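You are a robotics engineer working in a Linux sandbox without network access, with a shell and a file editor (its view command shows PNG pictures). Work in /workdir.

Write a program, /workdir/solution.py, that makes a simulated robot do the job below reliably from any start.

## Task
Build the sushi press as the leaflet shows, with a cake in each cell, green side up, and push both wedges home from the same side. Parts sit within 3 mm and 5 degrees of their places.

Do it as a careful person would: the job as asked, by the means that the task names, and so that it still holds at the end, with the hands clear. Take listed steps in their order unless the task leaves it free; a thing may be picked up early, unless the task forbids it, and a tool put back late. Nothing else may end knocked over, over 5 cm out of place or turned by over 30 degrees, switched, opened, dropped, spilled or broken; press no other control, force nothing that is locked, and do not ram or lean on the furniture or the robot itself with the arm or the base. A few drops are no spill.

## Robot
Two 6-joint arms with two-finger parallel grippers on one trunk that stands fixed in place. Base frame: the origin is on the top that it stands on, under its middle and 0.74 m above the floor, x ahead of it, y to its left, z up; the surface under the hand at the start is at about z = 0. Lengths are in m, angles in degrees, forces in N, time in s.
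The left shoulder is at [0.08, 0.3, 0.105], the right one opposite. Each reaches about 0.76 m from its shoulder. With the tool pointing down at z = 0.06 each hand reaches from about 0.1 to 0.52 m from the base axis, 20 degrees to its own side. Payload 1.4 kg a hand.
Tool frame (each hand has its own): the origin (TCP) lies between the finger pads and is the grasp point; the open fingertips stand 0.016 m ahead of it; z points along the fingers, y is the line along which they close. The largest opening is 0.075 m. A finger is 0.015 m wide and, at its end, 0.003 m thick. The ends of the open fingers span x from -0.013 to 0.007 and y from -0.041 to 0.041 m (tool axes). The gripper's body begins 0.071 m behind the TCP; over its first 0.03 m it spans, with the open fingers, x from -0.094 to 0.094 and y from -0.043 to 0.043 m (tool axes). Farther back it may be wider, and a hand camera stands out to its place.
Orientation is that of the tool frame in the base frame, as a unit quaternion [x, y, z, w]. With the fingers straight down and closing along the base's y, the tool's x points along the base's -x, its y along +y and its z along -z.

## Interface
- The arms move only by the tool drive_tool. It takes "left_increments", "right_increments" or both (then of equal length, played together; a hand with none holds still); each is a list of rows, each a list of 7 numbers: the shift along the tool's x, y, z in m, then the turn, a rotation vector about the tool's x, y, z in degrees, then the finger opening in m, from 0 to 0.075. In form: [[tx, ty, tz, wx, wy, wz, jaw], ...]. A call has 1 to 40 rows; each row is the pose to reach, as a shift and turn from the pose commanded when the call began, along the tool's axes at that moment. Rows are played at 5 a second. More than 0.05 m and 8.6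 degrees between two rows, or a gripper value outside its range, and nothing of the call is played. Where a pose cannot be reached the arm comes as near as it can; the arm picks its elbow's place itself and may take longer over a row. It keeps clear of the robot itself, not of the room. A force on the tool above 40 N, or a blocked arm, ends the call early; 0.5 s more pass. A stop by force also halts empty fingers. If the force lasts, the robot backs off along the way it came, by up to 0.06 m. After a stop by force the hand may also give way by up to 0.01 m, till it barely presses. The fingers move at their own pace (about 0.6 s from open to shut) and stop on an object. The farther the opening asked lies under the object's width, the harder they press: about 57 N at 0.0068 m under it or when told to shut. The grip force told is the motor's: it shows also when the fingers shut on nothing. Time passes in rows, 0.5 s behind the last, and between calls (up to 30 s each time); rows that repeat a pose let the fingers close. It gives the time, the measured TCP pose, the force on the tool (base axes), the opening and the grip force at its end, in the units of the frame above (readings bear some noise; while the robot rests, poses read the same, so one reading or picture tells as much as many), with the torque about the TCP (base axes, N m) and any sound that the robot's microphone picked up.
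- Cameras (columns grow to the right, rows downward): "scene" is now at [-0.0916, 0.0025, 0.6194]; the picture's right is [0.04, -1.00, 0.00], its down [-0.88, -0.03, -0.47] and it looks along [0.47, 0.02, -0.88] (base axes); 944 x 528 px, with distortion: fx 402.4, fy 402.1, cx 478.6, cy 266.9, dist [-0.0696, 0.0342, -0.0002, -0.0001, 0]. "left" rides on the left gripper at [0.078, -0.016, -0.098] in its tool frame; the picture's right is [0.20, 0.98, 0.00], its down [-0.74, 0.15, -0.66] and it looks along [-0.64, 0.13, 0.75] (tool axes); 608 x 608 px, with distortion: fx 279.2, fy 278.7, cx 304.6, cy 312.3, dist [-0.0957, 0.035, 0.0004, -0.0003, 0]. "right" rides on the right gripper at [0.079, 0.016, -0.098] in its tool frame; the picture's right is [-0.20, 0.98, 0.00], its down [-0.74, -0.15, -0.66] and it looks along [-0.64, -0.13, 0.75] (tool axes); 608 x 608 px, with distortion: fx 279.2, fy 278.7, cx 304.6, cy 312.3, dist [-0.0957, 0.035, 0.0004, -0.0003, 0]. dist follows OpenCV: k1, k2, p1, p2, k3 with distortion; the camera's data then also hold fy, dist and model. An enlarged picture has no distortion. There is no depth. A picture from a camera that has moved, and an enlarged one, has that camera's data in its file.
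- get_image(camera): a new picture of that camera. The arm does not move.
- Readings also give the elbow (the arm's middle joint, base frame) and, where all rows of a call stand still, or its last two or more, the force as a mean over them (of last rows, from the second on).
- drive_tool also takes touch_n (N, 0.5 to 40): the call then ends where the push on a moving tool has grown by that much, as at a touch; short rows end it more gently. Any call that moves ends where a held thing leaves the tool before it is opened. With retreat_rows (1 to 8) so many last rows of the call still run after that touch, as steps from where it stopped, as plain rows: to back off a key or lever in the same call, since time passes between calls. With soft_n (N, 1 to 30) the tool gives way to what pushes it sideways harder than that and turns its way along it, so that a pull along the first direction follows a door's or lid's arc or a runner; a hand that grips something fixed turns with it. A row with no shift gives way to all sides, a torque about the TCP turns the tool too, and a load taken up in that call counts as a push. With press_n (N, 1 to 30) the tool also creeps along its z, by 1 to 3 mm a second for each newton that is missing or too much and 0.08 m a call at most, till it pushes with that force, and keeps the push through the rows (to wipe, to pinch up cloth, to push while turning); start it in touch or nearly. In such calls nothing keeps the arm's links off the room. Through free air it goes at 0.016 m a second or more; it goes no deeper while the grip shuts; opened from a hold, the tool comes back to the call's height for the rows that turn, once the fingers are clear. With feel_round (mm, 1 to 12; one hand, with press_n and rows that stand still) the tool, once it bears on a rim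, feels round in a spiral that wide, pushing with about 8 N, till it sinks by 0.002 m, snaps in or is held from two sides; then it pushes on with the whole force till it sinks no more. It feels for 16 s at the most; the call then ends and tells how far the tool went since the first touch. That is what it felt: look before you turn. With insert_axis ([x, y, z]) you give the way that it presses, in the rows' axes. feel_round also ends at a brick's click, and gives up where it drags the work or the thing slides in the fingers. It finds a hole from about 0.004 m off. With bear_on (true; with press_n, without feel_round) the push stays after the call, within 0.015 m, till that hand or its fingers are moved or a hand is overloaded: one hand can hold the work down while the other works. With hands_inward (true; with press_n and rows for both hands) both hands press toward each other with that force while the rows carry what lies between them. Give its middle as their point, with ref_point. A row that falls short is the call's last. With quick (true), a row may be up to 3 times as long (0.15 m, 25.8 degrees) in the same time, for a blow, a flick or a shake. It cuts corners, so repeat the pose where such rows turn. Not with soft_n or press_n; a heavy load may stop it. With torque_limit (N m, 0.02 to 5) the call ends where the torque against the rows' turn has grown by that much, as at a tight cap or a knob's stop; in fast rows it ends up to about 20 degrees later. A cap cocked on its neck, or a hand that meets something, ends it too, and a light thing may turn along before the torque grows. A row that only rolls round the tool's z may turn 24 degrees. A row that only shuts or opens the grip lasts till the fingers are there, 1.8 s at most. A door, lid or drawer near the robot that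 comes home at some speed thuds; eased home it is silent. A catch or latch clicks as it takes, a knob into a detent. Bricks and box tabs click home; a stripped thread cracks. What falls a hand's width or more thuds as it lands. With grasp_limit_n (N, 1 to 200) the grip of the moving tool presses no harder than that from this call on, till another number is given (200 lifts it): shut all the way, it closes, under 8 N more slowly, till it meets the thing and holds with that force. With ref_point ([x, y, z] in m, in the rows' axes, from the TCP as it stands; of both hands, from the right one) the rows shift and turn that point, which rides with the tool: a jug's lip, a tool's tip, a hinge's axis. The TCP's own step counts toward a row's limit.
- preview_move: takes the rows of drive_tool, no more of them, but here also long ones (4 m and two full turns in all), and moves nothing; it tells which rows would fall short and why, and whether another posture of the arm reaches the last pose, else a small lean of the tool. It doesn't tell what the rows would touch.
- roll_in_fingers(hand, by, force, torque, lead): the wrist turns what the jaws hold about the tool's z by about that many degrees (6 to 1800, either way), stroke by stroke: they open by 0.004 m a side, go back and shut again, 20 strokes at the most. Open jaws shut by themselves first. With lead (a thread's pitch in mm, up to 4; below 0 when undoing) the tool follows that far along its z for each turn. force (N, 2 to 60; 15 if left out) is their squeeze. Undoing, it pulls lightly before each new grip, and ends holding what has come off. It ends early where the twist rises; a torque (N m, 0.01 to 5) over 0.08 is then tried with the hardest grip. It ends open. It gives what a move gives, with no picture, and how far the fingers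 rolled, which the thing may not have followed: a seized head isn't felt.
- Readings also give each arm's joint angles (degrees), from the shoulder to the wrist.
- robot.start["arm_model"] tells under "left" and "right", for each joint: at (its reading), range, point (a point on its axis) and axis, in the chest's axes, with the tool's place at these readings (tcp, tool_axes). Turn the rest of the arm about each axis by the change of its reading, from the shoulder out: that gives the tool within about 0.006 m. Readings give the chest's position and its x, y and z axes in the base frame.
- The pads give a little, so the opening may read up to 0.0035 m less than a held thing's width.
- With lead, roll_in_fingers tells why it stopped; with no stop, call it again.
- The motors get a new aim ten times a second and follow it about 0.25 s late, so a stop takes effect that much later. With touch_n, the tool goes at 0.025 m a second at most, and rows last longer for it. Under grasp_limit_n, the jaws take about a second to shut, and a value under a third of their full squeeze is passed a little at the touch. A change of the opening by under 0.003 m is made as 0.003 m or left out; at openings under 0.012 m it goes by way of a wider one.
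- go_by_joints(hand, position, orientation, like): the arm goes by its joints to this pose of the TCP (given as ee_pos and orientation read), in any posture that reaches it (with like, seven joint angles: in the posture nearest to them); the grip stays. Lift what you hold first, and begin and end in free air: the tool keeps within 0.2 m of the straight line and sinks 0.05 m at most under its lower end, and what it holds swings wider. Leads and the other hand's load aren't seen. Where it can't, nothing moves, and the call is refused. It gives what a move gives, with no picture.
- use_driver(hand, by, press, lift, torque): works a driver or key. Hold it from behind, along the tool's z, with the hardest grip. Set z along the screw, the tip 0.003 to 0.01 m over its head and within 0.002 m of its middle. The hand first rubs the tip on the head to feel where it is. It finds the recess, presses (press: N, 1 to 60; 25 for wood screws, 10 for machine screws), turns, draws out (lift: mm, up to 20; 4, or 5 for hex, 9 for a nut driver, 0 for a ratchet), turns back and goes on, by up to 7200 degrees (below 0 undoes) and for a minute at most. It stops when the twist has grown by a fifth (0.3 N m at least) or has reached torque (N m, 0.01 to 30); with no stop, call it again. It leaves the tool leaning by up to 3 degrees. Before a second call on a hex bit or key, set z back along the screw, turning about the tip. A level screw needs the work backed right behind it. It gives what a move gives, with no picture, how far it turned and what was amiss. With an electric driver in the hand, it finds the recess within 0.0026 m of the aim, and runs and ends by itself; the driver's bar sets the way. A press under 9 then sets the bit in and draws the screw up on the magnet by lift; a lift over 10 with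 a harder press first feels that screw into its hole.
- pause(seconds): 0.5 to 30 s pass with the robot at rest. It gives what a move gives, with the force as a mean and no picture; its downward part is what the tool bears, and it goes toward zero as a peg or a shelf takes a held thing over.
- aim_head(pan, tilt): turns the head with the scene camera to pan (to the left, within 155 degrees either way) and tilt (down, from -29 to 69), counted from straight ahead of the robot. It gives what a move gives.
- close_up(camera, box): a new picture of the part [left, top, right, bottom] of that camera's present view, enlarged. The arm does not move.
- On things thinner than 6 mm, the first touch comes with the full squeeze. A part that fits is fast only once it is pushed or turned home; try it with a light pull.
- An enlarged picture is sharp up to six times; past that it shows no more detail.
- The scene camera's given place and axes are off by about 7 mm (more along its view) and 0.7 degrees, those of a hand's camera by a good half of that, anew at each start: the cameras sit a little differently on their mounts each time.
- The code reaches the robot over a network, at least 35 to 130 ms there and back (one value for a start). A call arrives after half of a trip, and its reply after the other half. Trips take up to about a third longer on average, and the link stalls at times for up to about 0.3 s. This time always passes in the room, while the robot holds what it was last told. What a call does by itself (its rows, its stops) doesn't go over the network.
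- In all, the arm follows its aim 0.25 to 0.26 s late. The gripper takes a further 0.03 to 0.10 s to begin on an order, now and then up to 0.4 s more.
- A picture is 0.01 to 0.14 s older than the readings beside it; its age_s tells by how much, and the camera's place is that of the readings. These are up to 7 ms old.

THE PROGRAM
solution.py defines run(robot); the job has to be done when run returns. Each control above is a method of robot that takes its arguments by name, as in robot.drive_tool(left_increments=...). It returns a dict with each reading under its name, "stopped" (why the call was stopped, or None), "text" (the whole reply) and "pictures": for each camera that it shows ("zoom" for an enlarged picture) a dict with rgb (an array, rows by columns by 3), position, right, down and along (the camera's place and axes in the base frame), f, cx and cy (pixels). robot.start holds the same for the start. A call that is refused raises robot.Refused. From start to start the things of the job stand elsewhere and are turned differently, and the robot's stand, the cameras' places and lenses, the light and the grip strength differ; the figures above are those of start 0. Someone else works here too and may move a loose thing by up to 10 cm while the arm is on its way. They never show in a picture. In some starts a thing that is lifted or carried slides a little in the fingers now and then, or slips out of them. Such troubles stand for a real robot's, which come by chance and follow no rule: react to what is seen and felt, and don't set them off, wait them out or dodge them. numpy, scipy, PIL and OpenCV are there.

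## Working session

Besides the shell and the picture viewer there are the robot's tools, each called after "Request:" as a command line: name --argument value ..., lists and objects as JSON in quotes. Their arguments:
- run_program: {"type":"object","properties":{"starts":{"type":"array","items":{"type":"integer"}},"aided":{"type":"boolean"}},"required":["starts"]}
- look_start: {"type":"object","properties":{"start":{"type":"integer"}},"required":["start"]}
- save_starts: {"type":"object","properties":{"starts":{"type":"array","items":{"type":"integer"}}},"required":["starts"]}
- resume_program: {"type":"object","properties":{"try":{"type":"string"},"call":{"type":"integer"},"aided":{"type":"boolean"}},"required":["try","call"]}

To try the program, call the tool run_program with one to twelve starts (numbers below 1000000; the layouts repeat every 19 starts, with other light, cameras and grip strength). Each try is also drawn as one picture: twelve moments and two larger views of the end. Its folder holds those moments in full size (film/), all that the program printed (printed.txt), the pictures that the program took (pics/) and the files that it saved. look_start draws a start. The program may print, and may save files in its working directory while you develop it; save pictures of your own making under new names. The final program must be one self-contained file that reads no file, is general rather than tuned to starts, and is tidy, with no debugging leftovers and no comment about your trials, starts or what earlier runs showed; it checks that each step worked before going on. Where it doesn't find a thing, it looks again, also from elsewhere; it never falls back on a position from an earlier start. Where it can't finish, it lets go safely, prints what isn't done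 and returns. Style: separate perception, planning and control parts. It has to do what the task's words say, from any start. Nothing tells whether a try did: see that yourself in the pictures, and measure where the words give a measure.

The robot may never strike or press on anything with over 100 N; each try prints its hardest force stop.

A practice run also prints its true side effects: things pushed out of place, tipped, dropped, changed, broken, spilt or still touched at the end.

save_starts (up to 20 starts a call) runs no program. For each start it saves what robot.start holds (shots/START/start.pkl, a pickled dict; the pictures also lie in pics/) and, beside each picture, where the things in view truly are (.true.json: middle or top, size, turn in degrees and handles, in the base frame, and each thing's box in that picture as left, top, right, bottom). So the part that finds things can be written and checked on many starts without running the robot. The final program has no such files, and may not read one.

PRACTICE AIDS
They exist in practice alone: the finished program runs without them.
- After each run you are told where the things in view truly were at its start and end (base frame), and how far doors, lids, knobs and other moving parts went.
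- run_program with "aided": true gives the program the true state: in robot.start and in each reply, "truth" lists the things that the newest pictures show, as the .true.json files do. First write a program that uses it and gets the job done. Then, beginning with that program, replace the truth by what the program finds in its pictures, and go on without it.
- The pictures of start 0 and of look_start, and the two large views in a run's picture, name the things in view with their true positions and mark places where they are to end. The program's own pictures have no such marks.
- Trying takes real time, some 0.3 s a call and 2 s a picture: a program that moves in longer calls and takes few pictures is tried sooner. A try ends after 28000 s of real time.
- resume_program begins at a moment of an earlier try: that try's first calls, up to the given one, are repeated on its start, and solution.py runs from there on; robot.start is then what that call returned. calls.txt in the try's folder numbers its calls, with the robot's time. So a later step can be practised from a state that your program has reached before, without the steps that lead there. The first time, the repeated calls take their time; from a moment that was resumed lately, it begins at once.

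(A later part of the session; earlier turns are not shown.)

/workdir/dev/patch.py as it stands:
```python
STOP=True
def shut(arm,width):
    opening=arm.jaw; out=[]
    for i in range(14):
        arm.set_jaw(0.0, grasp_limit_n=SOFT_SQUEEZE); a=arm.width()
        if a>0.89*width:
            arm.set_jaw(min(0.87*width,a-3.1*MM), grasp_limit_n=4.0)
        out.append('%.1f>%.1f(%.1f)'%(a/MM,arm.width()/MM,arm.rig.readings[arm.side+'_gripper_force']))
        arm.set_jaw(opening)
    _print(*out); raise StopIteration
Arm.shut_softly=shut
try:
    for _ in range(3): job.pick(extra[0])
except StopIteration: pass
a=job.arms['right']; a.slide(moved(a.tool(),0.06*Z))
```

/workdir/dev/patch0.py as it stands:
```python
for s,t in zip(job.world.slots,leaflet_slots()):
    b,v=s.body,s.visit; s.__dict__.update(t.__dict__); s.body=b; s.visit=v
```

```bash
cd /workdir && cp dev/patch0.py dev/patch.py && cat src/60_arms.py
```

```text
# ======================================================================================
# Control: the arms
# ======================================================================================
ROW_SHIFT, ROW_TURN, LEG_ROWS = 40 * MM, 8 * DEG, 18
LIGHT_TOUCH, FIRM_TOUCH, SURE_TOUCH = 5.0, 8.0, 12.0
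SQUEEZE, GENTLE_SQUEEZE, SOFT_SQUEEZE = 40.0, 15.0, 2.0


class Trouble(Exception):
    """A step did not work."""


class Rig:
    """The robot and its latest readings."""

    def __init__(self, robot):
        self.robot, self.readings = robot, dict(robot.start)

    def call(self, control, **arguments):
        try:
            reply = getattr(self.robot, control)(**arguments)
        except self.robot.Refused as refusal:
            raise Trouble(f'{control} was refused: {refusal}') from None
        self.readings.update(reply)
        return reply


def least_width(kind, width):
    """The least opening that the fingers read while they hold a part that wide."""
    return width - (13 * MM if kind == 'cake' else max(3.5 * MM, 0.12 * width))


def legs(side, path):
    """Cuts a path of joint angles at its corners into legs of tool poses, each of which sets off and ends gently."""
    qs = [path[0]]
    for a, b in zip(path, path[1:]):
        count = math.ceil(travel(a, b) / (10 * MM) - 1e-6)
        qs += [a + (b - a) * (i + 1) / count for i in range(count)]
    poses, steps = [tool_pose(side, q) for q in qs], np.diff(qs, axis=0)
    rows = np.cumsum([0] + [max(*np.divide(distance(A, B), (ROW_SHIFT, ROW_TURN)), np.abs(step).max() / ROW_TURN)
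                            for A, B, step in zip(poses, poses[1:], steps)])
    corners = [i + 1 for i, (u, v) in enumerate(zip(steps, steps[1:])) if unit(u) @ unit(v) < math.cos(25 * DEG)]
    ends = rows[[0] + corners + [-1]]
    for begin, end in zip(ends, ends[1:]):
        cuts = np.linspace(begin, end, math.ceil((end - begin) / LEG_ROWS) + 1)
        for first, last in zip(cuts, cuts[1:]):
            shares = np.linspace(0, 1, math.ceil(1.5 * (last - first)) + 3)[1:]
            stations = first + (last - first) * shares ** 2 * (3 - 2 * shares)
            yield [tool_pose(side, q) for q in np.transpose([np.interp(stations, rows, joint) for joint in np.transpose(qs)])]


class Arm:
    """One arm: where it reads that it is, where it truly is, what it holds, and its moves."""

    def __init__(self, rig, side):
        self.rig, self.side, self.jaw = rig, side, WIDEST
        self.calibration = Calibration(side, inverse(self._told_tool()) @ told_pose(rig.robot.start['pictures'][side]))
        self.camera, self.calibrated = Node(np.eye(4)), False
        self.held, self.held_width, self.held_at = None, 0.0, None
        self.update(self._told_tool())
        self.command, self.free_moves = self.reading, 0

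    def _told_tool(self):
        readings = self.rig.readings
        return pose(readings[f'{self.side}_ee_pos'], Rotation.from_quat(readings[f'{self.side}_orientation']).as_matrix())

    def update(self, reading):
        self.reading, self.q = reading, joint_angles(self.side, reading)
        self.camera.T = self.calibration.tool(self.q) @ self.calibration.mount()

    def tool(self):
        return self.camera.T @ inverse(self.calibration.mount())

    def width(self):
        return self.rig.readings[f'{self.side}_gripper_width']

    def grip(self):
        return Grip(self.held.kind, inverse(self.held.T) @ self.tool(), self.held_width)

    def nodes(self):
        return arm_nodes(self.calibration, self.q, self.width())

    def mover(self, space):
        load = self.held and (inverse(self.tool()) @ self.held.T, PART_CLOUDS[self.held.kind])
        return Mover(self.calibration, space, max(self.jaw, self.width()), load)

    def drive(self, poses, **options):
        """Plays tool poses as the arm would read them; gives the reason if it was stopped.

        Rows count from the pose last commanded, which is never told: the readings scatter round it, so it is averaged.
        """
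        twists = [to_twist(inverse(self.command) @ T) for T in poses]
        rows = [[*map(float, v[:3]), *map(float, v[3:] / DEG), float(self.jaw)] for v in twists]
        stopped = self.rig.call('drive_tool', **{f'{self.side}_increments': rows}, **options)['stopped']
        self.update(self._told_tool())
        missed = distance(poses[-1], self.reading)[0]
        if stopped or missed > 6 * MM:
            self.command, self.free_moves = self.reading, 0
        elif np.abs(twists).max() > 1e-4:
            self.free_moves += 1
            self.command = blend(poses[-1], self.reading, max(0.45 if missed > 1.8 * MM else 0.12, 1 / (self.free_moves + 1)))
        if stopped and self.held and 'left the tool' in stopped:
            return self.drive([self.command]) or stopped
        if self.has_lost_hold():
            raise Trouble(f'the {self.held.kind} has slipped from the fingers')
        return stopped

    def follow(self, path):
        for leg in legs(self.side, path):
            stopped = self.drive(leg)
            if stopped:
                raise Trouble(f'the {self.side} arm was stopped: {stopped}')

    def slide(self, T, **options):
        """Moves the tool straight to a true pose; gives the reason if it was stopped."""
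        q = self.calibration.joints(T)
        if joint_margin(q) < -1.5 * DEG:
            raise Trouble(f'a pose is beyond the reach of the {self.side} arm')
        goal = tool_pose(self.side, q)
        length, angle = distance(self.command, goal)
        return self.drive(line(self.command, goal, max(8 * MM, length / 38), max(3 * DEG, angle / 38)) + [goal], **options)

    def feel_to(self, T, force):
        """Slides toward a pose till it is there or something is in the way; gives the distance left.

        The joints' friction can feel like a touch, so after each stop it goes on more firmly.
        """
        left = distance(self.tool(), T)[0]
        for _ in range(8):
            stopped, before = self.slide(T, touch_n=force), left
            left = distance(self.tool(), T)[0]
            if not stopped or left < 1 * MM or (before - left < 1 * MM and force >= SURE_TOUCH):
                break
            force = min(1.6 * force, 1.4 * SURE_TOUCH)
        return left

    def set_jaw(self, jaw, **options):
        self.jaw = jaw
        for _ in range(5):
            before = self.width()
            self.drive([self.command], **options)
            if abs(self.width() - jaw) < 1 * MM or abs(self.width() - before) < 0.4 * MM:
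                break

    def shut_softly(self, width):
        """Grips a cake. The least squeeze, which leaves no dent, varies; a feeble grip is let go and taken anew."""
        opening = self.jaw
        for share in (0.92, 0.925, 0.93, 0.935, 0.94, 0.95, 0.96):
            self.set_jaw(0.0, grasp_limit_n=SOFT_SQUEEZE)
            if self.width() < share * width:
                return
            self.set_jaw(opening)

    def take_hold(self, body, grip):
        """Notes that a body sits in the fingers. Their pads have centred it and turned it square to them."""
        pads, planned = inverse(body.T) @ self.tool() @ PAD, grip.square @ PAD
        closing = planned[:3, 1]
        squared = frame(pads[:3, 3] + closing * (closing @ (planned - pads)[:3, 3]),
                        pads[:3, 2] - closing * (closing @ pads[:3, 2]), closing)
        body.T = self.tool() @ PAD @ inverse(squared)
        body.ride_on(self.camera)
        self.held, self.held_width, self.held_at = body, grip.width, body.local

    def has_lost_hold(self):
        return self.held is not None and self.width() < least_width(self.held.kind, self.held_width)

    def part_with(self):
        """Notes that the held body no longer rides in the fingers; gives it."""
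        body, self.held = self.held, None
        body.ride_on(None)
        body.shape = SHAPES[body.kind]
        return body

    def let_go(self, jaw):
        self.part_with()
        self.set_jaw(jaw)
```

```bash
cd /workdir && cat src/70_job.py
```

```text
# ======================================================================================
# Control: the job
# ======================================================================================
FOLDED = np.array([0, 0, 0, 70, 0, 0]) * DEG
GROPING = (0, 0, 2.5, -2.5, 5, -5)
MOVES_PER_SLOT, PUSHES = 20, 4


class Job:
    """Builds the press slot by slot, and looks after each step whether it worked."""

    def __init__(self, robot):
        self.rig, self.world = Rig(robot), World()
        self.arms = {side: Arm(self.rig, side) for side in SIDES}
        self.calibrations = {side: arm.calibration for side, arm in self.arms.items()}
        self.eyes = Eyes(self.rig, self.arms, self.world)

    # ---------------------------------------------------------------- getting about
    def mover(self, arm):
        others = [node for other in self.arms.values() if other is not arm for node in other.nodes()]
        return arm.mover(Space(self.world.obstacles(without=arm.held) + others))

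    def travel(self, arm, q):
        margins = (10 * MM, 5 * MM) if arm.calibrated else (24 * MM, 14 * MM)
        path = self.mover(arm).path(arm.q, q, margins)
        if path is None:
            raise Trouble(f'no free way for the {arm.side} arm')
        arm.follow(path)

    def park(self, arm):
        if travel(arm.q, PARKED[arm.side]) > 30 * MM:
            self.travel(arm, PARKED[arm.side])

    def use(self, side):
        """Gets the other arm out of the way and this one ready."""
        arm = self.arms[side]
        for other in self.arms.values():
            if other is not arm:
                self.park(other)
        if not arm.calibrated:
            self.calibrate(arm)
        return arm

    def calibrate(self, arm):
        """Looks at the press from postures that tell most about where the arm truly is."""
        base, good = self.world.base, 0
        arm.set_jaw(WIDEST)
        postures = self.mover(arm).viewpoints(base.T[:3, 3] + 0.04 * Z, (0.2, 0.32), [], 60)
        for _ in range(min(10, len(postures))):
            gains = [np.linalg.slogdet(arm.calibration.expected_camera(q)[1])[1] - 2 * travel(arm.q, q) for q in postures]
            self.travel(arm, postures.pop(int(np.argmax(gains))))
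            if self.eyes.check_press():
                arm.calibration.doubt(1.0 * bool(good))
                raise Trouble('the press has been moved')
            view = self.eyes.hand_view(arm, base.corners() if good > 1 else None, 10 * MM)
            good += self.eyes.fit_press(arm, [view])
            if good == 5:
                arm.calibrated = True
                return
        arm.calibration.doubt(1.0 * bool(good))
        raise Trouble(f'the {arm.side} camera does not make out the press')

    # ---------------------------------------------------------------- finding things
    def prepare(self):
        for arm in self.arms.values():
            arm.follow([arm.q, FOLDED, PARKED[arm.side]])
        pan = self.rig.readings['head pan, tilt'][0]
        for change in (0, 15, -15, 35, -35):
            self.eyes.aim_head(pan + change)
            wide = self.eyes.find_base()
            if wide:
                self.sweep(self.eyes.survey(wide))
                return
        raise Trouble('the base of the press is not to be seen')

    def sweep(self, wide, needed=None):
        """Searches with the hands' cameras for missing parts where the scene camera could not see; for a needed kind, everywhere."""
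        grid = np.stack(np.meshgrid(*[np.arange(*span, 0.02) for span in self.world.zone()], [0.02], indexing='ij'), -1)[:, :, 0]
        spots = grid.reshape(-1, 3)
        weights = np.where(wide.inside(wide.project(spots), 10) & wide.unhidden(spots, self.world.bodies), 1.0, 8.0)
        weights[(spots[:, 0] < 0.04) | ~in_sight(spots.mean(0) + 100 * Z, spots, self.world.obstacles()[1:], 0.0)] = 0.0
        if self.world.lost_at is not None:
            weights *= 1 + 30 * (np.linalg.norm((spots - self.world.lost_at)[:, :2], axis=1) < 0.06)
        for _ in range(14):
            urgent = needed and self.lacks(needed)
            if not self.world.missing(RESTS) or self.holder() or not (urgent or (weights > 1).sum() > 12):
                return
            target = spots[(ndimage.gaussian_filter(weights.reshape(grid.shape[:2]), 3).ravel() * (weights > 0)).argmax()]
            weights[np.linalg.norm(spots - target, axis=1) < 0.05] = 0.0
            arm = self.use('left' if target[1] > 0 else 'right')
            if self.turn_camera_to(arm, target):
                view = self.eyes.search_missing(arm)
                near = np.linalg.norm(spots - arm.camera.T[:3, 3], axis=1) < 0.42
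                weights[near & view.inside(view.project(spots), 50) & view.unhidden(spots, self.world.bodies)] = 0.0

    def lacks(self, kind):
        """Whether no part of that kind is known to lie about, or one of them has been lost."""
        lost = self.world.lost_at is not None and self.world.missing([kind])
        return bool(lost) or not any(body.kind == kind for body in self.world.loose())

    def turn_camera_to(self, arm, target, without=None):
        """Takes the hand to a new place from which its camera sees a point; False if there is none."""
        self.back_off(arm)
        arm.set_jaw(WIDEST)
        postures = self.mover(arm).viewpoints(target, (0.17, 0.3), self.world.obstacles(without)[1:], 12)
        postures = [q for q in postures if travel(arm.q, q) > 60 * MM]
        if postures:
            self.travel(arm, min(postures, key=lambda q: travel(arm.q, q)))
        return bool(postures)

    # ---------------------------------------------------------------- taking a part
    def pick(self, slot):
        choice = choose_part(self.world, self.calibrations, slot)
        if choice is None:
            for body in self.world.loose():
                if body.kind == slot.kind:
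                    self.look_again(body)
            raise Trouble(f'no {slot.kind} can be taken')
        router, visit = choice
        arm, body = self.use(visit.side), router.body
        self.hover(arm, visit.T, visit)
        if not self.eyes.fit_loose(arm, body):
            self.eyes.find_again(arm, body)
            return
        if body.kind != slot.kind:
            return
        if slot.has_taken(self.world.base, body):
            self.world.seat(slot, body)
            slot.visit = visit
            return
        planned, visit = visit, router.take(arm.side, visit.grip, body.T)
        if visit is None or np.greater(distance(visit.T, planned.T), (9 * MM, 12 * DEG)).any():
            return
        self.grasp(arm, body, visit)

    def look_again(self, body):
        """Looks for a part from close by; forgets it if it isn't there."""
        arm = self.use('left' if body.middle()[1] > 0 else 'right')
        self.turn_camera_to(arm, body.middle(), body)
        self.eyes.find_again(arm, body)

    def back_off(self, arm):
        way = self.mover(arm).way_out(arm.q, 20 * MM)
        if way:
            arm.follow(way)

    def grasp(self, arm, body, visit):
        grip = visit.grip
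        arm.jaw = visit.jaw
        body.failed_grips += (grip.T,)
        arm.slide(moved(visit.T, visit.away))
        arm.feel_to(moved(visit.T, 4 * MM * unit(visit.away)), LIGHT_TOUCH)
        if arm.feel_to(visit.T, LIGHT_TOUCH) > 3 * MM:
            arm.slide(moved(visit.T, visit.away))
            raise Trouble(f'the fingers met something on their way to the {body.kind}')
        if body.kind == 'cake':
            arm.shut_softly(grip.width)
        else:
            arm.set_jaw(0.0, grasp_limit_n=SQUEEZE)
        if not least_width(body.kind, grip.width) < arm.width() < grip.width + 3 * MM:
            if body.kind in CROSS_WALLS and grip.width < 12 * MM and 4 * MM < arm.width() < 11 * MM:
                body.thickness += np.sign(arm.width() - grip.width)
                self.world.sort_cross_walls()
            arm.set_jaw(max(visit.jaw, min(arm.width() + 6 * MM, WIDEST)))
            arm.slide(moved(visit.T, visit.away))
            raise Trouble(f'the fingers did not close on the {body.kind} as they should')
        arm.take_hold(body, grip)
        height = body.middle()[2]
        arm.slide(moved(arm.tool(), FIRST_LIFT * Z))
        seen = self.eyes.fit_held(arm, self.eyes.hand_view(arm, body.corners(), 10 * MM))
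        if body.middle()[2] < height + FIRST_LIFT / 2:
            self.release(arm, visit)
            raise Trouble(f'the {body.kind} did not come up with the fingers')
        body.failed_grips = body.failed_grips[:-1]
        if seen and body.kind != 'cake' and grip.flush:
            self.eyes.learn_from_grip(arm, grip)

    # ---------------------------------------------------------------- putting it down
    def put(self, arm, slot):
        self.eyes.check_press()
        router = Router(self.world, self.calibrations, arm.held, slot)
        visit = router.next_visit(arm.side, arm.grip())
        if visit is None:
            raise Trouble(f'no place for the {arm.held.kind} as it is held')
        if visit.drop is None:
            self.set_down(arm, visit)
        else:
            self.insert(arm, slot, router, visit)

    def carry_to(self, arm, part):
        self.travel(arm, arm.calibration.joints(part @ arm.grip().T))

    def look_at_held(self, arm, *points):
        """Fits the held part anew and gives the hand's view, which also shows the points."""
        view = self.eyes.hand_view(arm, np.vstack([arm.held.corners(), *points]), 15 * MM)
        self.eyes.fit_held(arm, view)
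        return view

    def release(self, arm, visit):
        arm.let_go(visit.jaw)
        if arm.slide(moved(arm.tool(), visit.away)):
            raise Trouble('the opened hand is caught')

    def set_down(self, arm, visit):
        body = arm.held
        self.carry_to(arm, moved(visit.part, 25 * MM * Z))
        self.look_at_held(arm)
        arm.slide(moved(visit.part, 12 * MM * Z) @ arm.grip().T)
        arm.feel_to(moved(visit.part, -3 * MM * Z) @ arm.grip().T, LIGHT_TOUCH)
        self.release(arm, visit)
        body.T = self.world.ground().resting_prior(body, 1, 1).mean
        body.rested += (body.T,)

    def insert(self, arm, slot, router, visit):
        body, base, slot.visit = arm.held, self.world.base, visit
        home = inverse(base.T) @ moved(visit.part, -visit.drop * router.way)

        def part_at(out):
            return base.T @ moved(home, out * slot.way)
        self.carry_to(arm, part_at(slot.clear))
        self.align(arm, part_at(slot.clear), part_at(0))
        visit = router.seat(arm.side, arm.grip())
        if visit is None or distance(visit.part, part_at(0))[1] > 1:
            return
        mouth = slot.entry + 5 * MM
        if slot.clear > mouth + 10 * MM:
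            arm.feel_to(part_at(mouth) @ arm.grip().T, LIGHT_TOUCH)
            self.align(arm, part_at(mouth), part_at(0))
        for attempt, aside in enumerate(GROPING[:1] if body.kind == 'cake' else GROPING):
            unsure = aside * (0.6 if body.kind == 'wedge' else 1) * MM * unit(np.cross(arm.tool()[:3, 1], router.way))
            if attempt:
                arm.slide(part_at(mouth) @ arm.grip().T)
                if self.eyes.check_press():
                    break
                self.align(arm, moved(part_at(mouth), unsure), part_at(0))
            if body.kind == 'wedge':
                entered = self.thread(arm, moved(part_at(slot.entry - 8 * MM), unsure), part_at(visit.drop))
            elif body.kind == 'cake':
                entered = all(self.lower_cake(arm, part_at(out)) for out in (slot.entry - 4.5 * MM, visit.drop))
            else:
                entered = self.lower(arm, moved(part_at(visit.drop), unsure), not visit.drop)
                # A part that jams well inside is let go there: drawn back, it could lift the press.
                entered |= body.T[2, 3] < part_at(slot.entry - 12 * MM)[2, 3]
            if entered:
                self.release(arm, visit)
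                self.world.seat(slot, body)
                slot.visit = visit
                self.confirm(arm, slot)
                return
            print(f'The {slot.name} stuck short of its place.')
        arm.slide(moved(arm.tool(), (part_at(slot.clear) - body.T)[:3, 3]))

    def lower(self, arm, part, to_rest):
        """Lowers the held part to a pose, and a little beyond if it is to come to rest there; False if it sticks."""
        beyond = 1.5 * MM * to_rest
        force = LIGHT_TOUCH if arm.held.kind in ('cake', 'lid') else FIRM_TOUCH
        arm.feel_to(moved(part, -beyond * Z) @ arm.grip().T, force)
        return arm.held.T[2, 3] - part[2, 3] < 2.5 * MM

    def thread(self, arm, begun, home):
        """Puts a wedge's tip into its post and pushes it on; False if the tip missed. The light press yields to a miss unfelt."""
        arm.feel_to(begun @ arm.grip().T, LIGHT_TOUCH)
        seen = self.eyes.fit_pushed_press(arm, self.look_at_held(arm, apply(home, arm.held.shape.corners)))
        if not seen or (inverse(arm.held.T) @ begun)[1, 3] > 4.5 * MM:
            return False
        arm.feel_to(home @ arm.grip().T, LIGHT_TOUCH)
        return True

    def lower_cake(self, arm, part):
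        """Lowers a cake to a pose; False if it met something. It then turns in the light grip, mostly unfelt."""
        reached, before = self.lower(arm, part, False), arm.held.corners()
        self.look_at_held(arm)
        return reached and np.linalg.norm(arm.held.corners() - before, axis=1).max() < 3.5 * MM

    def align(self, arm, part, home):
        """Brings the held part to a pose by the press, as the hand's camera sees them both."""
        corners = arm.held.shape.corners
        for _ in range(4):
            view = self.look_at_held(arm, apply(home, corners))
            if not self.eyes.fit_press(arm, [view]) and not self.eyes.fit_press(arm, [self.eyes.hand_view(arm)]):
                arm.calibration.doubt(0.15)
                raise Trouble('the press does not show where it should')
            if arm.held.kind == 'bar':
                self.eyes.fit_bar_ends(arm.held)
                arm.held_at = arm.held.local
            error = np.linalg.norm(arm.held.corners() - apply(part, corners), axis=1).max()
            if error > 0.6 * MM and 1.5 * MM < arm.feel_to(part @ arm.grip().T, FIRM_TOUCH) < 4 * MM:
                arm.feel_to(part @ arm.grip().T, FIRM_TOUCH)
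            if error < 2.5 * MM:
                return

    def inspect(self, arm, slot, from_here):
        """Fits a part that was let go in its slot, if need be also from elsewhere; False if it doesn't show."""
        body, seen = slot.body, False
        for attempt in range(not from_here, 3):
            self.world.seat(slot, body)
            if not attempt or self.turn_camera_to(arm, body.middle() + body.shape.centre[2] * Z, body):
                seen = self.eyes.fit_seated(arm, slot, slot.visit.drop or 0.0)
            if seen and (attempt or slot.has_taken(self.world.base, body)):
                break
        return seen

    def confirm(self, arm, slot, from_here=True):
        """Looks whether the part has gone into its place; if not, it counts as loose again."""
        body, seen = slot.body, self.inspect(arm, slot, from_here)
        if seen and slot.has_taken(self.world.base, body):
            if body.kind != 'wedge':
                self.world.seat(slot, body)
            return True
        print(f'The {slot.name} does not sit in its place.')
        slot.body = None
        body.ride_on(None)
        if not seen:
            self.world.forget(body)
        return False

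    # ---------------------------------------------------------------- the wedges
    def drive_home(self, slot):
        """Looks at a wedge in its post and pushes it to its depth; True if it was there already."""
        base, further, visit = self.world.base, 0.0, wedge_squeeze(self.world, self.calibrations, slot)
        arm = self.use(visit.side)
        self.hover(arm, visit.T, visit)
        for push in range(PUSHES):
            if not self.confirm(arm, slot):
                return False
            if slot.holds(base, slot.body):
                return push == 0
            depth = slot.offset(base, slot.body)[0][1]
            further -= np.clip(depth / 2, -1 * MM, 1 * MM) * bool(push)
            if depth > PLAY['wedge'][0][1] * MM:
                self.draw_back(self.use(slot.visit.side), slot)
            visit = wedge_squeeze(self.world, self.calibrations, slot, further)
            arm = self.use(visit.side)
            self.squeeze_in(arm, slot, visit)
        self.confirm(arm, slot)
        return False

    def squeeze_in(self, arm, slot, visit):
        behind = min(0.0, slot.offset(self.world.base, slot.body)[0][1] + 9 * MM) * visit.part[:3, 1]
        self.hover(arm, moved(visit.T, behind), visit)
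        self.eyes.fit_press(arm, [self.eyes.hand_view(arm, slot.body.corners(), 60 * MM)], without=slot.body)
        if arm.feel_to(moved(visit.T, behind), LIGHT_TOUCH) < 4 * MM:
            arm.slide(visit.T)
            for jaw in visit.grip.width + np.array([12, 8, 4, 0]) * MM:
                arm.set_jaw(jaw, grasp_limit_n=GENTLE_SQUEEZE)
            arm.set_jaw(visit.jaw)
        arm.slide(moved(arm.tool(), visit.away))
        self.eyes.check_press()

    def draw_back(self, arm, slot):
        """Takes a wedge that has gone too deep by the head again, and leaves it short of its place."""
        body, visit = slot.body, slot.visit
        taking, way = body.T @ shift(y=-3 * MM) @ visit.grip.T, slot.offset(self.world.base, body)[0][1] + slot.drops[0]
        self.hover(arm, taking, visit)
        arm.feel_to(taking, LIGHT_TOUCH)
        arm.set_jaw(0.0, grasp_limit_n=GENTLE_SQUEEZE)
        if abs(arm.width() - visit.grip.width) < 2 * MM:
            arm.slide(moved(arm.tool(), -way * body.T[:3, 1]))
            body.T = body.T @ shift(y=-way)
        arm.set_jaw(visit.jaw)
        arm.slide(moved(arm.tool(), visit.away))

    def hover(self, arm, T, visit):
        """Brings the hand, opened as for the visit, to where it would set out for a pose."""
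        if abs(arm.jaw - visit.jaw) > 1 * MM:
            self.back_off(arm)
            arm.set_jaw(visit.jaw)
        if distance(arm.tool(), moved(T, visit.away))[0] > 20 * MM or distance(arm.tool(), T)[1] > 10 * DEG:
            self.travel(arm, arm.calibration.joints(moved(T, visit.away)))
        else:
            arm.slide(moved(T, visit.away))

    # ---------------------------------------------------------------- the whole
    def holder(self):
        return next((arm for arm in self.arms.values() if arm.held), None)

    def recover(self, slot):
        """Finds out anew where things are after something went wrong."""
        for arm in self.arms.values():
            if arm.has_lost_hold():
                body = arm.part_with()
                self.back_off(arm)
                arm.set_jaw(WIDEST)
                self.eyes.find_again(arm, body)
        for arm in self.arms.values():
            self.park(arm)
        wide = self.eyes.survey()
        if self.holder() or self.reclaim(slot):
            return
        self.sweep(wide, slot.kind)
        if self.lacks(slot.kind):
            raise Trouble(f'a {slot.kind} is not to be found')

    def reclaim(self, slot):
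        """Looks whether a part that was lost or doubted at its slot lies in it after all."""
        world = self.world
        there = [body for body in world.loose() if body.kind == slot.kind and slot.is_near(world.base, body.middle(), 15 * MM)]
        fallen = world.missing([slot.kind]) and world.lost_at is not None and slot.is_near(world.base, world.lost_at, 0.1)
        if not slot.visit or not (there or fallen):
            return False
        arm = self.use(slot.visit.side)
        if not there:
            there = [Body(slot.kind, slot.poses(world.base)[0])]
            world.bodies += there
        world.seat(slot, there[0])
        return self.confirm(arm, slot, from_here=False)

    def fill(self, slot):
        troubled = False
        for _ in range(MOVES_PER_SLOT):
            try:
                if troubled or (not self.holder() and self.lacks(slot.kind)):
                    self.recover(slot)
                troubled = False
                if self.holder():
                    self.put(self.holder(), slot)
                elif not slot.body:
                    self.pick(slot)
            except Trouble as trouble:
                print(f'{slot.name}: {trouble}.')
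                troubled = True
            if slot.body:
                self.world.lost_at = None
                return True
        return False

    def build(self):
        """Fills the slots in their order. Work on one wedge can loosen the other, so they are seen to in turn."""
        self.prepare()
        wedges = [slot for slot in self.world.slots if slot.kind == 'wedge']
        for round_ in range(1, 2 * PUSHES):
            if not all(slot.body or self.fill(slot) for slot in self.world.slots):
                return
            try:
                if self.drive_home(wedges[round_ % 2]) and round_ > 1 and not self.world.unfinished():
                    return
            except Trouble as trouble:
                print(f'Pushing a wedge home: {trouble}.')

    def unload(self, arm):
        """Lays the held part on the table or, if no place is found there, on whatever is under it."""
        slot = next(slot for slot in self.world.slots if slot.kind == arm.held.kind)
        router = Router(self.world, self.calibrations, arm.held, slot)
        visit = router.relay(arm.side, arm.grip())[1] or router.lay_aside(arm.side, arm.grip())
        if visit:
            self.set_down(arm, visit)
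        else:
            arm.feel_to(moved(arm.tool(), -arm.held.corners()[:, 2].min() * Z), LIGHT_TOUCH)
            arm.let_go(min(arm.width() + 10 * MM, WIDEST))

    def leave(self):
        """Empties both hands and takes them clear."""
        for arm in sorted(self.arms.values(), key=lambda arm: arm.held is None):
            for _ in range(3):
                try:
                    if arm.has_lost_hold():
                        arm.part_with()
                    if arm.held:
                        self.unload(arm)
                    self.park(arm)
                    break
                except Trouble as trouble:
                    print(f'Clearing the {arm.side} hand: {trouble}.')


def run(robot):
    job = Job(robot)
    try:
        job.build()
    except Trouble as trouble:
        print(f'Giving up: {trouble}.')
    job.leave()
    undone = [slot.name for slot in job.world.unfinished()]
    print('Not in place: ' + ', '.join(undone) + '.' if undone else 'The press is built.')
```

```bash
cd /workdir && grep -l "left the tool" runs/*/calls.txt runs/*/dev.txt runs/*/printed.txt 2>/dev/null | head -30; grep -h "left the tool" runs/*/calls.txt runs/*/dev.txt runs/*/printed.txt 2>/dev/null | cut -c1-260 | head -20; cat dev/tail.py | head -120
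```

```text
runs/015_start1/dev.txt
runs/016_start1/dev.txt
runs/017_start1/dev.txt
runs/018_start1/dev.txt
runs/019_start1/dev.txt
runs/020_start1/dev.txt
runs/027_start4/dev.txt
runs/027_start5/dev.txt
runs/027_start6/dev.txt
runs/028_start4/dev.txt
runs/029_start1/dev.txt
runs/029_start3/dev.txt
runs/036_start0/dev.txt
runs/039_start17/dev.txt
 274  662 #284       drive right 1 [0. 0. 0.] {'grasp_limit_n': 4.5} F [0.1 0.2 1.4] w 37.3 stopped in row 1 (right hand): the held thing left the tool; the comma  
 325  755 #333       drive right 1 [0. 0. 0.] {'grasp_limit_n': 4.5} F [0.6 0.1 0.9] w 44.6 stopped in row 1 (right hand): the held thing left the tool; the comma  
 363  804 #356       drive right 1 [0. 0. 0.] {'grasp_limit_n': 4.5} F [0.3 1.9 0.6] w 43.6 stopped in row 1 (right hand): the held thing left the tool; the comma  
  94  663 #289       drive right 1 [0. 0. 0.] {'grasp_limit_n': 200} F [ 0.5 -0.2 -0.1] w 40.3 stopped in row 1 (right hand): the held thing left the tool; the comma  
  19  664 #300       drive right 2 [ -3.9   0.4 -14.5] {} F [ 0.1  0.2 -1.2] w 31.4 stopped in row 2 (right hand): the held thing left the tool; the comma  
  50  662 #373       drive right 1 [0. 0. 0.] {} F [0.5 0.6 1.1] w 39.3 stopped in row 1 (right hand): the held thing left the tool; the comma  
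 124  911 #494       drive right 1 [0. 0. 0.] {'grasp_limit_n': 3} F [-0.1  0.1  0.7] w 38.6 stopped in row 1 (right hand): the held thing left the tool; the comma  
 128  918 #500       drive right 1 [0. 0. 0.] {'grasp_limit_n': 3} F [1.3 0.1 1.8] w 38.9 stopped in row 1 (right hand): the held thing left the tool; the comma  
 130  923 #504       drive right 3 [ 0.1 -0.   6.5] {} F [-0.9  0.1  0.8] w 41.6 stopped in row 3 (right hand): the held thing left the tool; the comma  
 132  927 #507       drive right 1 [0. 0. 0.] {'grasp_limit_n': 3} F [ 0.4 -0.7  0.2] w 39.6 stopped in row 1 (right hand): the held thing left the tool; the comma  
 136  935 #514       drive right 1 [0. 0. 0.] {'grasp_limit_n': 3} F [ 0.  -0.2  0.6] w 39.3 stopped in row 1 (right hand): the held thing left the tool; the comma  
 139  943 #521       drive right 1 [0. 0. 0.] {'grasp_limit_n': 3} F [-0.1 -0.7 -1. ] w 40.3 stopped in row 1 (right hand): the held thing left the tool; the comma  
 144  951 #528       drive right 1 [0. 0. 0.] {'grasp_limit_n': 3} F [-0.3  0.2  0.5] w 39.9 stopped in row 1 (right hand): the held thing left the tool; the comma  
 148  959 #535       drive right 1 [0. 0. 0.] {'grasp_limit_n': 3} F [0.6 0.5 1.2] w 40.3 stopped in row 1 (right hand): the held thing left the tool; the comma  
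 153  970 #544       drive right 5 [0. 0. 0.] {} F [ 2.  -0.8  1.9] w 41.6 stopped in row 5 (right hand): the held thing left the tool; the comma  
 155  974 #548       drive right 1 [0. 0. 0.] {'grasp_limit_n': 3} F [0.6 0.  0.3] w 39.9 stopped in row 1 (right hand): the held thing left the tool; the comma  
 159  982 #555       drive right 1 [0. 0. 0.] {'grasp_limit_n': 3} F [-0.1 -0.1 -0.8] w 38.6 stopped in row 1 (right hand): the held thing left the tool; the comma  
 163  990 #561       drive right 1 [0. 0. 0.] {'grasp_limit_n': 3} F [ 0.7 -0.3  0.8] w 38.9 stopped in row 1 (right hand): the held thing left the tool; the comma  
 164  993 #563       drive right 5 [0. 0. 0.] {} F [-0.6 -1.3 -0.9] w 40.9 stopped in row 2 (right hand): the held thing left the tool; the comma  
 166  996 #567       drive right 1 [0. 0. 0.] {'grasp_limit_n': 3} F [0.9 0.8 2.4] w 39.9 stopped in row 1 (right hand): the held thing left the tool; the comma  

# ---------------- dev harness ----------------
import pickle,time,traceback,sys,os
np.set_printoptions(precision=1,suppress=True,linewidth=200)
_log=open('dev.txt','w'); _t0=time.time(); _n=[0]; _job=[None]; _truth=[[]]; _pic=[0]
_NAMES={'sushi press base':'base','long mould wall':'long wall','thick end wall':'end wall','thin divider':'divider','knotweed sushi cake':'cake','pressing lid':'lid','cross bar':'bar','wedge':'wedge','sushi mould board':'mould board','sushi cake board':'cake board'}
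def L(*a):
    print('%4.0f %4.0f #%d'%(time.time()-_t0,_job[0].rig.readings.get('time_s',0) if _job[0] else 0,_n[0]),*a,file=_log,flush=True)
def _tw(T): return to_twist(T)/np.r_[[MM]*3,[DEG]*3]
_still={}
def _watch(truth):
    for t in truth:
        if t['name'] in _NAMES and 'board' not in t['name'] and 'base' not in t['name']: continue
        if 'bowl' in t['name']: continue
        c=np.array(t.get('centre',t.get('top',[0,0,0])),float); s=_still.setdefault(t['name'],[c,c])
        if np.linalg.norm(c-s[1])>3*MM: L('!! TRUE MOVE',t['name'],(c-s[1])/MM); s[1]=c
class _Robot:
    def __init__(s,r):
        s.r=r; s.start=r.start; s.Refused=r.Refused; s.f=None if os.environ.get('REPLAY') else open('calls.pkl','wb'); s.save('start',{},r.start); _truth[0]=r.start.get('truth',[])
    def save(s,name,kw,rep):
        if s.f is None: return
        rep=dict(rep); rep['pictures']={k:dict(p,rgb=cv2.imencode('.png',np.ascontiguousarray(p['rgb']),[cv2.IMWRITE_PNG_COMPRESSION,1])[1]) for k,p in (rep.get('pictures') or {}).items()}
        pickle.dump((name,kw,rep),s.f); s.f.flush()
    def __getattr__(s,name):
        def f(**kw):
            rep=getattr(s.r,name)(**kw); _n[0]+=1; s.save(name,kw,rep)
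            if rep.get('truth'): _truth[0]=rep['truth']; _watch(rep['truth'])
            if name=='drive_tool':
                side='left' if 'left_increments' in kw else 'right'
                snd=[l for l in rep.get('text','').split('\n') if 'sound' in l.lower() or 'heard' in l.lower()]
                if rep['stopped'] or snd or 'touch_n' in kw or 'short' in rep.get('text',''): L('      drive',side,len(kw[side+'_increments']),np.array(kw[side+'_increments'][-1][:3])/MM,{k:v for k,v in kw.items() if 'incr' not in k},'F',np.array(rep[side+'_contact_force']),'w %.1f'%(rep[side+'_gripper_width']/MM),(rep['stopped'] or '')[:70],snd or '','SHORT' if 'short' in rep.get('text','') else '')
            return rep
        return f
def _err(b):
    ts=[t for t in _truth[0] if _NAMES.get(t['name'])==b.kind]
    if not ts: return ''
    t=min(ts,key=lambda t:np.linalg.norm(b.middle()-t['centre']))
    return 'err %s yaw %.0f/%.0f tilt %.0f/%.0f'%((b.middle()-t['centre'])/MM,math.atan2(b.T[1,0],b.T[0,0])/DEG,t['yaw'],math.acos(min(1,b.T[2,2]))/DEG,t['tilt'])
def _true_off(slot,w):
    ts=[t for t in _truth[0] if _NAMES.get(t['name'])==slot.kind]; bs=[t for t in _truth[0] if t['name']=='sushi press base']
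    if not ts or not bs: return ''
    c=np.array(bs[0]['centre'])*(1,1,0); B=max((pose(c)@turn(Z,bs[0]['yaw']*DEG+k) for k in (0,math.pi)),key=lambda T:T[0,1])
    o=min((apply(inverse(B),t['centre'])-apply(slot.local,SHAPES[slot.kind].centre) for t in ts),key=np.linalg.norm)
    return 'TRUE %s'%(o/MM)
def _draw(views,bodies,tag):
    for view in views:
        im=np.ascontiguousarray((255*(view.rgb[...,::-1]/255)**.75).astype(np.uint8))
        for b in bodies:
            if not view.shows(b): continue
            t=Trace(view,b,_job[0].world.bodies,most=500)
            for u in view.project(apply(b.T,t.points)): cv2.circle(im,tuple(np.round(u*16).astype(int)),12,(255,0,0) if b.carrier is not view.camera else (0,0,255),-1,cv2.LINE_AA,4)
        cv2.putText(im,'%d %s'%(_n[0],tag),(4,16),0,.55,(0,255,255),2)
        os.makedirs('ov',exist_ok=True); _pic[0]+=1; cv2.imwrite('ov/%03d_%03d_%s.jpg'%(_n[0],_pic[0],tag),im)
def _wrap(cls,name,after=None,before=None):
    f=getattr(cls,name)
    def g(s,*a,**k):
        c=before(s,*a,**k) if before else None
        r=f(s,*a,**k)
        if after: after(s,r,c,*a,**k)
        return r
    setattr(cls,name,g)
_last=[None]; _views=[]
_locate=locate
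def locate(*a,**k):
    r=_locate(*a,**k); _last[0]='%.2f/%d'%r[:2]; return r
_wrap(Eyes,'hand_view',lambda s,r,c,*a,**k:_views.append(r) or _views.__delitem__(slice(0,-5)))
_wrap(Eyes,'scene_view',lambda s,r,c,*a,**k:_views.append(r) or _views.__delitem__(slice(0,-5)))
def _a(s,r,c,arm,views,without=None):
    L('    press',arm.side,r,_last[0],'cam moved',_tw(inverse(c)@arm.camera.T),'mount',arm.calibration.state[12:15]/MM,'sd',np.sqrt(np.diag(arm.calibration.covariance)[12:15])/MM)
    if without is None: _draw(views,s.world.bodies,'press')
_wrap(Eyes,'fit_press',_a,lambda s,arm,*a,**k:arm.camera.T)
def _a(s,r,c,arm,view):
    P=inverse(arm.tool()@PAD); L('    held',r,_last[0],'moved',_tw(P@arm.held.T@inverse(P@c)),'w %.1f'%(arm.width()/MM),_err(arm.held))
    _draw([view],[arm.held],'held')
_wrap(Eyes,'fit_bar_ends',lambda s,r,c,b:(L('    ends',_last[0],(b.middle()-c)/MM,_err(b),'base',_err(s.world.base)),_draw(_views[-1:],[b],'ends')),lambda s,b:b.middle())
_wrap(Eyes,'fit_held',_a,lambda s,arm,view:arm.held.T)
def _a(s,r,c,arm,body):
    L('    loose',body.kind,r,_last[0],'moved',_tw(inverse(c[0])@body.T),'cam',_tw(inverse(c[1])@arm.camera.T),_err(body)); _draw(_views[-1:],s.world.bodies,'loose')
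_wrap(Eyes,'fit_loose',_a,lambda s,arm,body:(body.T,arm.camera.T))
def _a(s,r,c,arm,slot,fall):
    o,a=slot.offset(s.world.base,slot.body); L('    seated',r,_last[0],o/MM,_true_off(slot,s.world),'%.1f deg'%(a/DEG),_err(slot.body)); _draw(_views[-1:],s.world.bodies,'seated')
_wrap(Eyes,'fit_seated',_a)
_wrap(Eyes,'fit_pushed_press',lambda s,r,c,arm,view:(L('    pushed',r,_last[0],'wedge by',(arm.held.middle()-c)/MM),_draw([view],s.world.bodies,'pushed')),lambda s,arm,view:arm.held.middle())
_wrap(Eyes,'check_press',lambda s,r,c,*a:L('    check moved' if r else '    check',r,_last[0],_tw(inverse(c)@s.world.base.T)),lambda s,*a:s.world.base.T)
def _a(s,r,c,*a):
    L('  survey: missing',s.world.missing(COUNTS),'cam',_tw(inverse(s.scene_prior.mean)@s.scene.T))
    for b in s.world.bodies: L('      %-11s q%.2f'%(b.kind,b.quality),b.middle()/MM,'tilt %.0f'%(math.acos(min(1,b.T[2,2]))/DEG),_err(b))
    _draw(_views[-5:],s.world.bodies,'survey')
_wrap(Eyes,'survey',_a)
_wrap(Eyes,'search_missing',lambda s,r,c,arm:(L('    sweep missing',s.world.missing(RESTS)),_draw([r],s.world.bodies,'sweep')))
_wrap(Eyes,'find_again',lambda s,r,c,arm,b:(L('    find again',b in s.world.bodies,b.middle()/MM,_err(b)),_draw(_views[-1:],s.world.bodies,'again')))
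def _v(v): return v and '%s w%.0f tilt %.0f %s jaw %.0f g%.1f c%.1f drop %s at %s'%(v.side,v.grip.width/MM,math.acos(min(1,-v.T[2,2]))/DEG,'cam-low' if v.T[2,0]<-.1 else 'cam-high' if v.T[2,0]>.1 else '',v.jaw/MM,getattr(v.grip,'cost',0),v.cost,v.drop,v.T[:3,3]/MM)
_choose=choose_part
def choose_part(w,c,slot):
    r=_choose(w,c,slot); L('PICK',slot.name,r and _v(r[1]),r and (r[1].grip.askew/DEG if r[1].grip.askew.any() else '')); return r
_wrap(Router,'next_visit',lambda s,r,c,*a:L('PUT',_v(r)))
_wrap(Arm,'feel_to',lambda s,r,c,T,f:L('    feel_to left %.1f'%(r/MM),(s.tool()[:3,3]-T[:3,3])/MM,'%.1f deg'%(distance(s.tool(),T)[1]/DEG)))
_wrap(Arm,'set_jaw',lambda s,r,c,jaw,**k:k and L('    shut',k,'w %.1f'%(s.width()/MM),'N',s.rig.readings[s.side+'_gripper_force']))
_wrap(Job,'__init__',lambda s,r,c,*a:_job.__setitem__(0,s))
import io
class _P(pickle.Pickler):
    def persistent_id(s,o):
        if isinstance(o,Shape): return next((k for k,v in SHAPES.items() if v is o),'cake')
        if isinstance(o,_Robot): return '@robot'
        if isinstance(o,type) and globals().get(o.__name__) is o: return '@'+o.__name__
        if isinstance(o,np.ndarray) and o.dtype==np.uint8 and o.ndim==3: return ('rgb',o.shape)
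def _unsnap(data,robot):
    class U(pickle.Unpickler):
        def persistent_load(s,k):
            return np.broadcast_to(np.uint8(0),k[1]) if isinstance(k,tuple) else robot if k=='@robot' else globals()[k[1:]] if k[0]=='@' else SHAPES[k]
    return U(io.BytesIO(data)).load()
def _snap(tag,*extra):
    b=io.BytesIO(); _P(b).dump((_job[0],extra,_truth[0]))
    with open('snaps.pkl','ab') as f: pickle.dump((_n[0],tag,b.getvalue()),f)
def _snaps(d):
    f=open(d+'/snaps.pkl','rb'); out=[]
    while True:
        try: out.append(pickle.load(f))
        except EOFError: return out
_SNAP=[True]
```

```bash
cd /workdir && grep -v "feel_to\|held " runs/039_start17/dev.txt | cut -c1-170 | head -70
```

```text
 269  710 #341 PICK right cake right w50 tilt 0  jaw 68 g1.6 c0.0 drop None at [221.4 -68.1  29.8] 
 273  717 #345     loose cake True 0.27/218 moved [ 0.8  1.3 -0.1  0.  -0.  -0. ] cam [-1.4  0.4 -0.9 -0.1 -0.1 -0.2] 
 274  719 #347       drive right 4 [ 1.4  1.9 23.7] {'touch_n': 5.0} F [ 0.1  0.8 -0.2] w 68.4   
 274  721 #348       drive right 2 [0.3 0.3 4. ] {'touch_n': 5.0} F [-0.3 -0.2  0.8] w 68.4   
 276  726 #351     shut {'grasp_limit_n': 2.0} w 42.6 N 4.5
 278  731 #354     shut {'grasp_limit_n': 2.0} w 44.5 N 2.8
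 281  736 #358     shut {'grasp_limit_n': 2.0} w 45.2 N 3.0
 282  737 #359     shut {'grasp_limit_n': 4.0} w 41.8 N 4.2
 284  741 #362     shut {'grasp_limit_n': 2.0} w 46.4 N 1.5
 284  742 #363     shut {'grasp_limit_n': 4.0} w 42.6 N 4.2
 286  746 #366     shut {'grasp_limit_n': 2.0} w 48.3 N 2.1
 286  748 #367     shut {'grasp_limit_n': 4.0} w 42.9 N 3.7
 288  751 #370     shut {'grasp_limit_n': 2.0} w 46.7 N 2.8
 289  753 #371     shut {'grasp_limit_n': 4.0} w 44.1 N 3.6
 290  757 #374     shut {'grasp_limit_n': 2.0} w 46.4 N 1.9
 291  758 #375     shut {'grasp_limit_n': 4.0} w 42.9 N 2.9
 293  764 #380     shut {'grasp_limit_n': 2.0} w 43.3 N 3.4
 295  768 #383     shut {'grasp_limit_n': 2.0} w 45.2 N 1.9
 296  770 #384     shut {'grasp_limit_n': 4.0} w 42.9 N 4.7
 298  776 #389     shut {'grasp_limit_n': 2.0} w 45.2 N 1.9
 299  777 #390     shut {'grasp_limit_n': 4.0} w 42.2 N 4.1
 301  781 #393     shut {'grasp_limit_n': 2.0} w 46.4 N 1.2
 301  783 #394     shut {'grasp_limit_n': 4.0} w 42.9 N 3.5
 303  787 #397     shut {'grasp_limit_n': 2.0} w 46.4 N 1.6
 303  788 #398     shut {'grasp_limit_n': 4.0} w 42.6 N 3.2
 305  792 #401     shut {'grasp_limit_n': 2.0} w 41.8 N 3.9
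 307  797 #404     shut {'grasp_limit_n': 2.0} w 46.0 N 1.4
 308  798 #406     shut {'grasp_limit_n': 4.0} w 43.7 N 3.3
```

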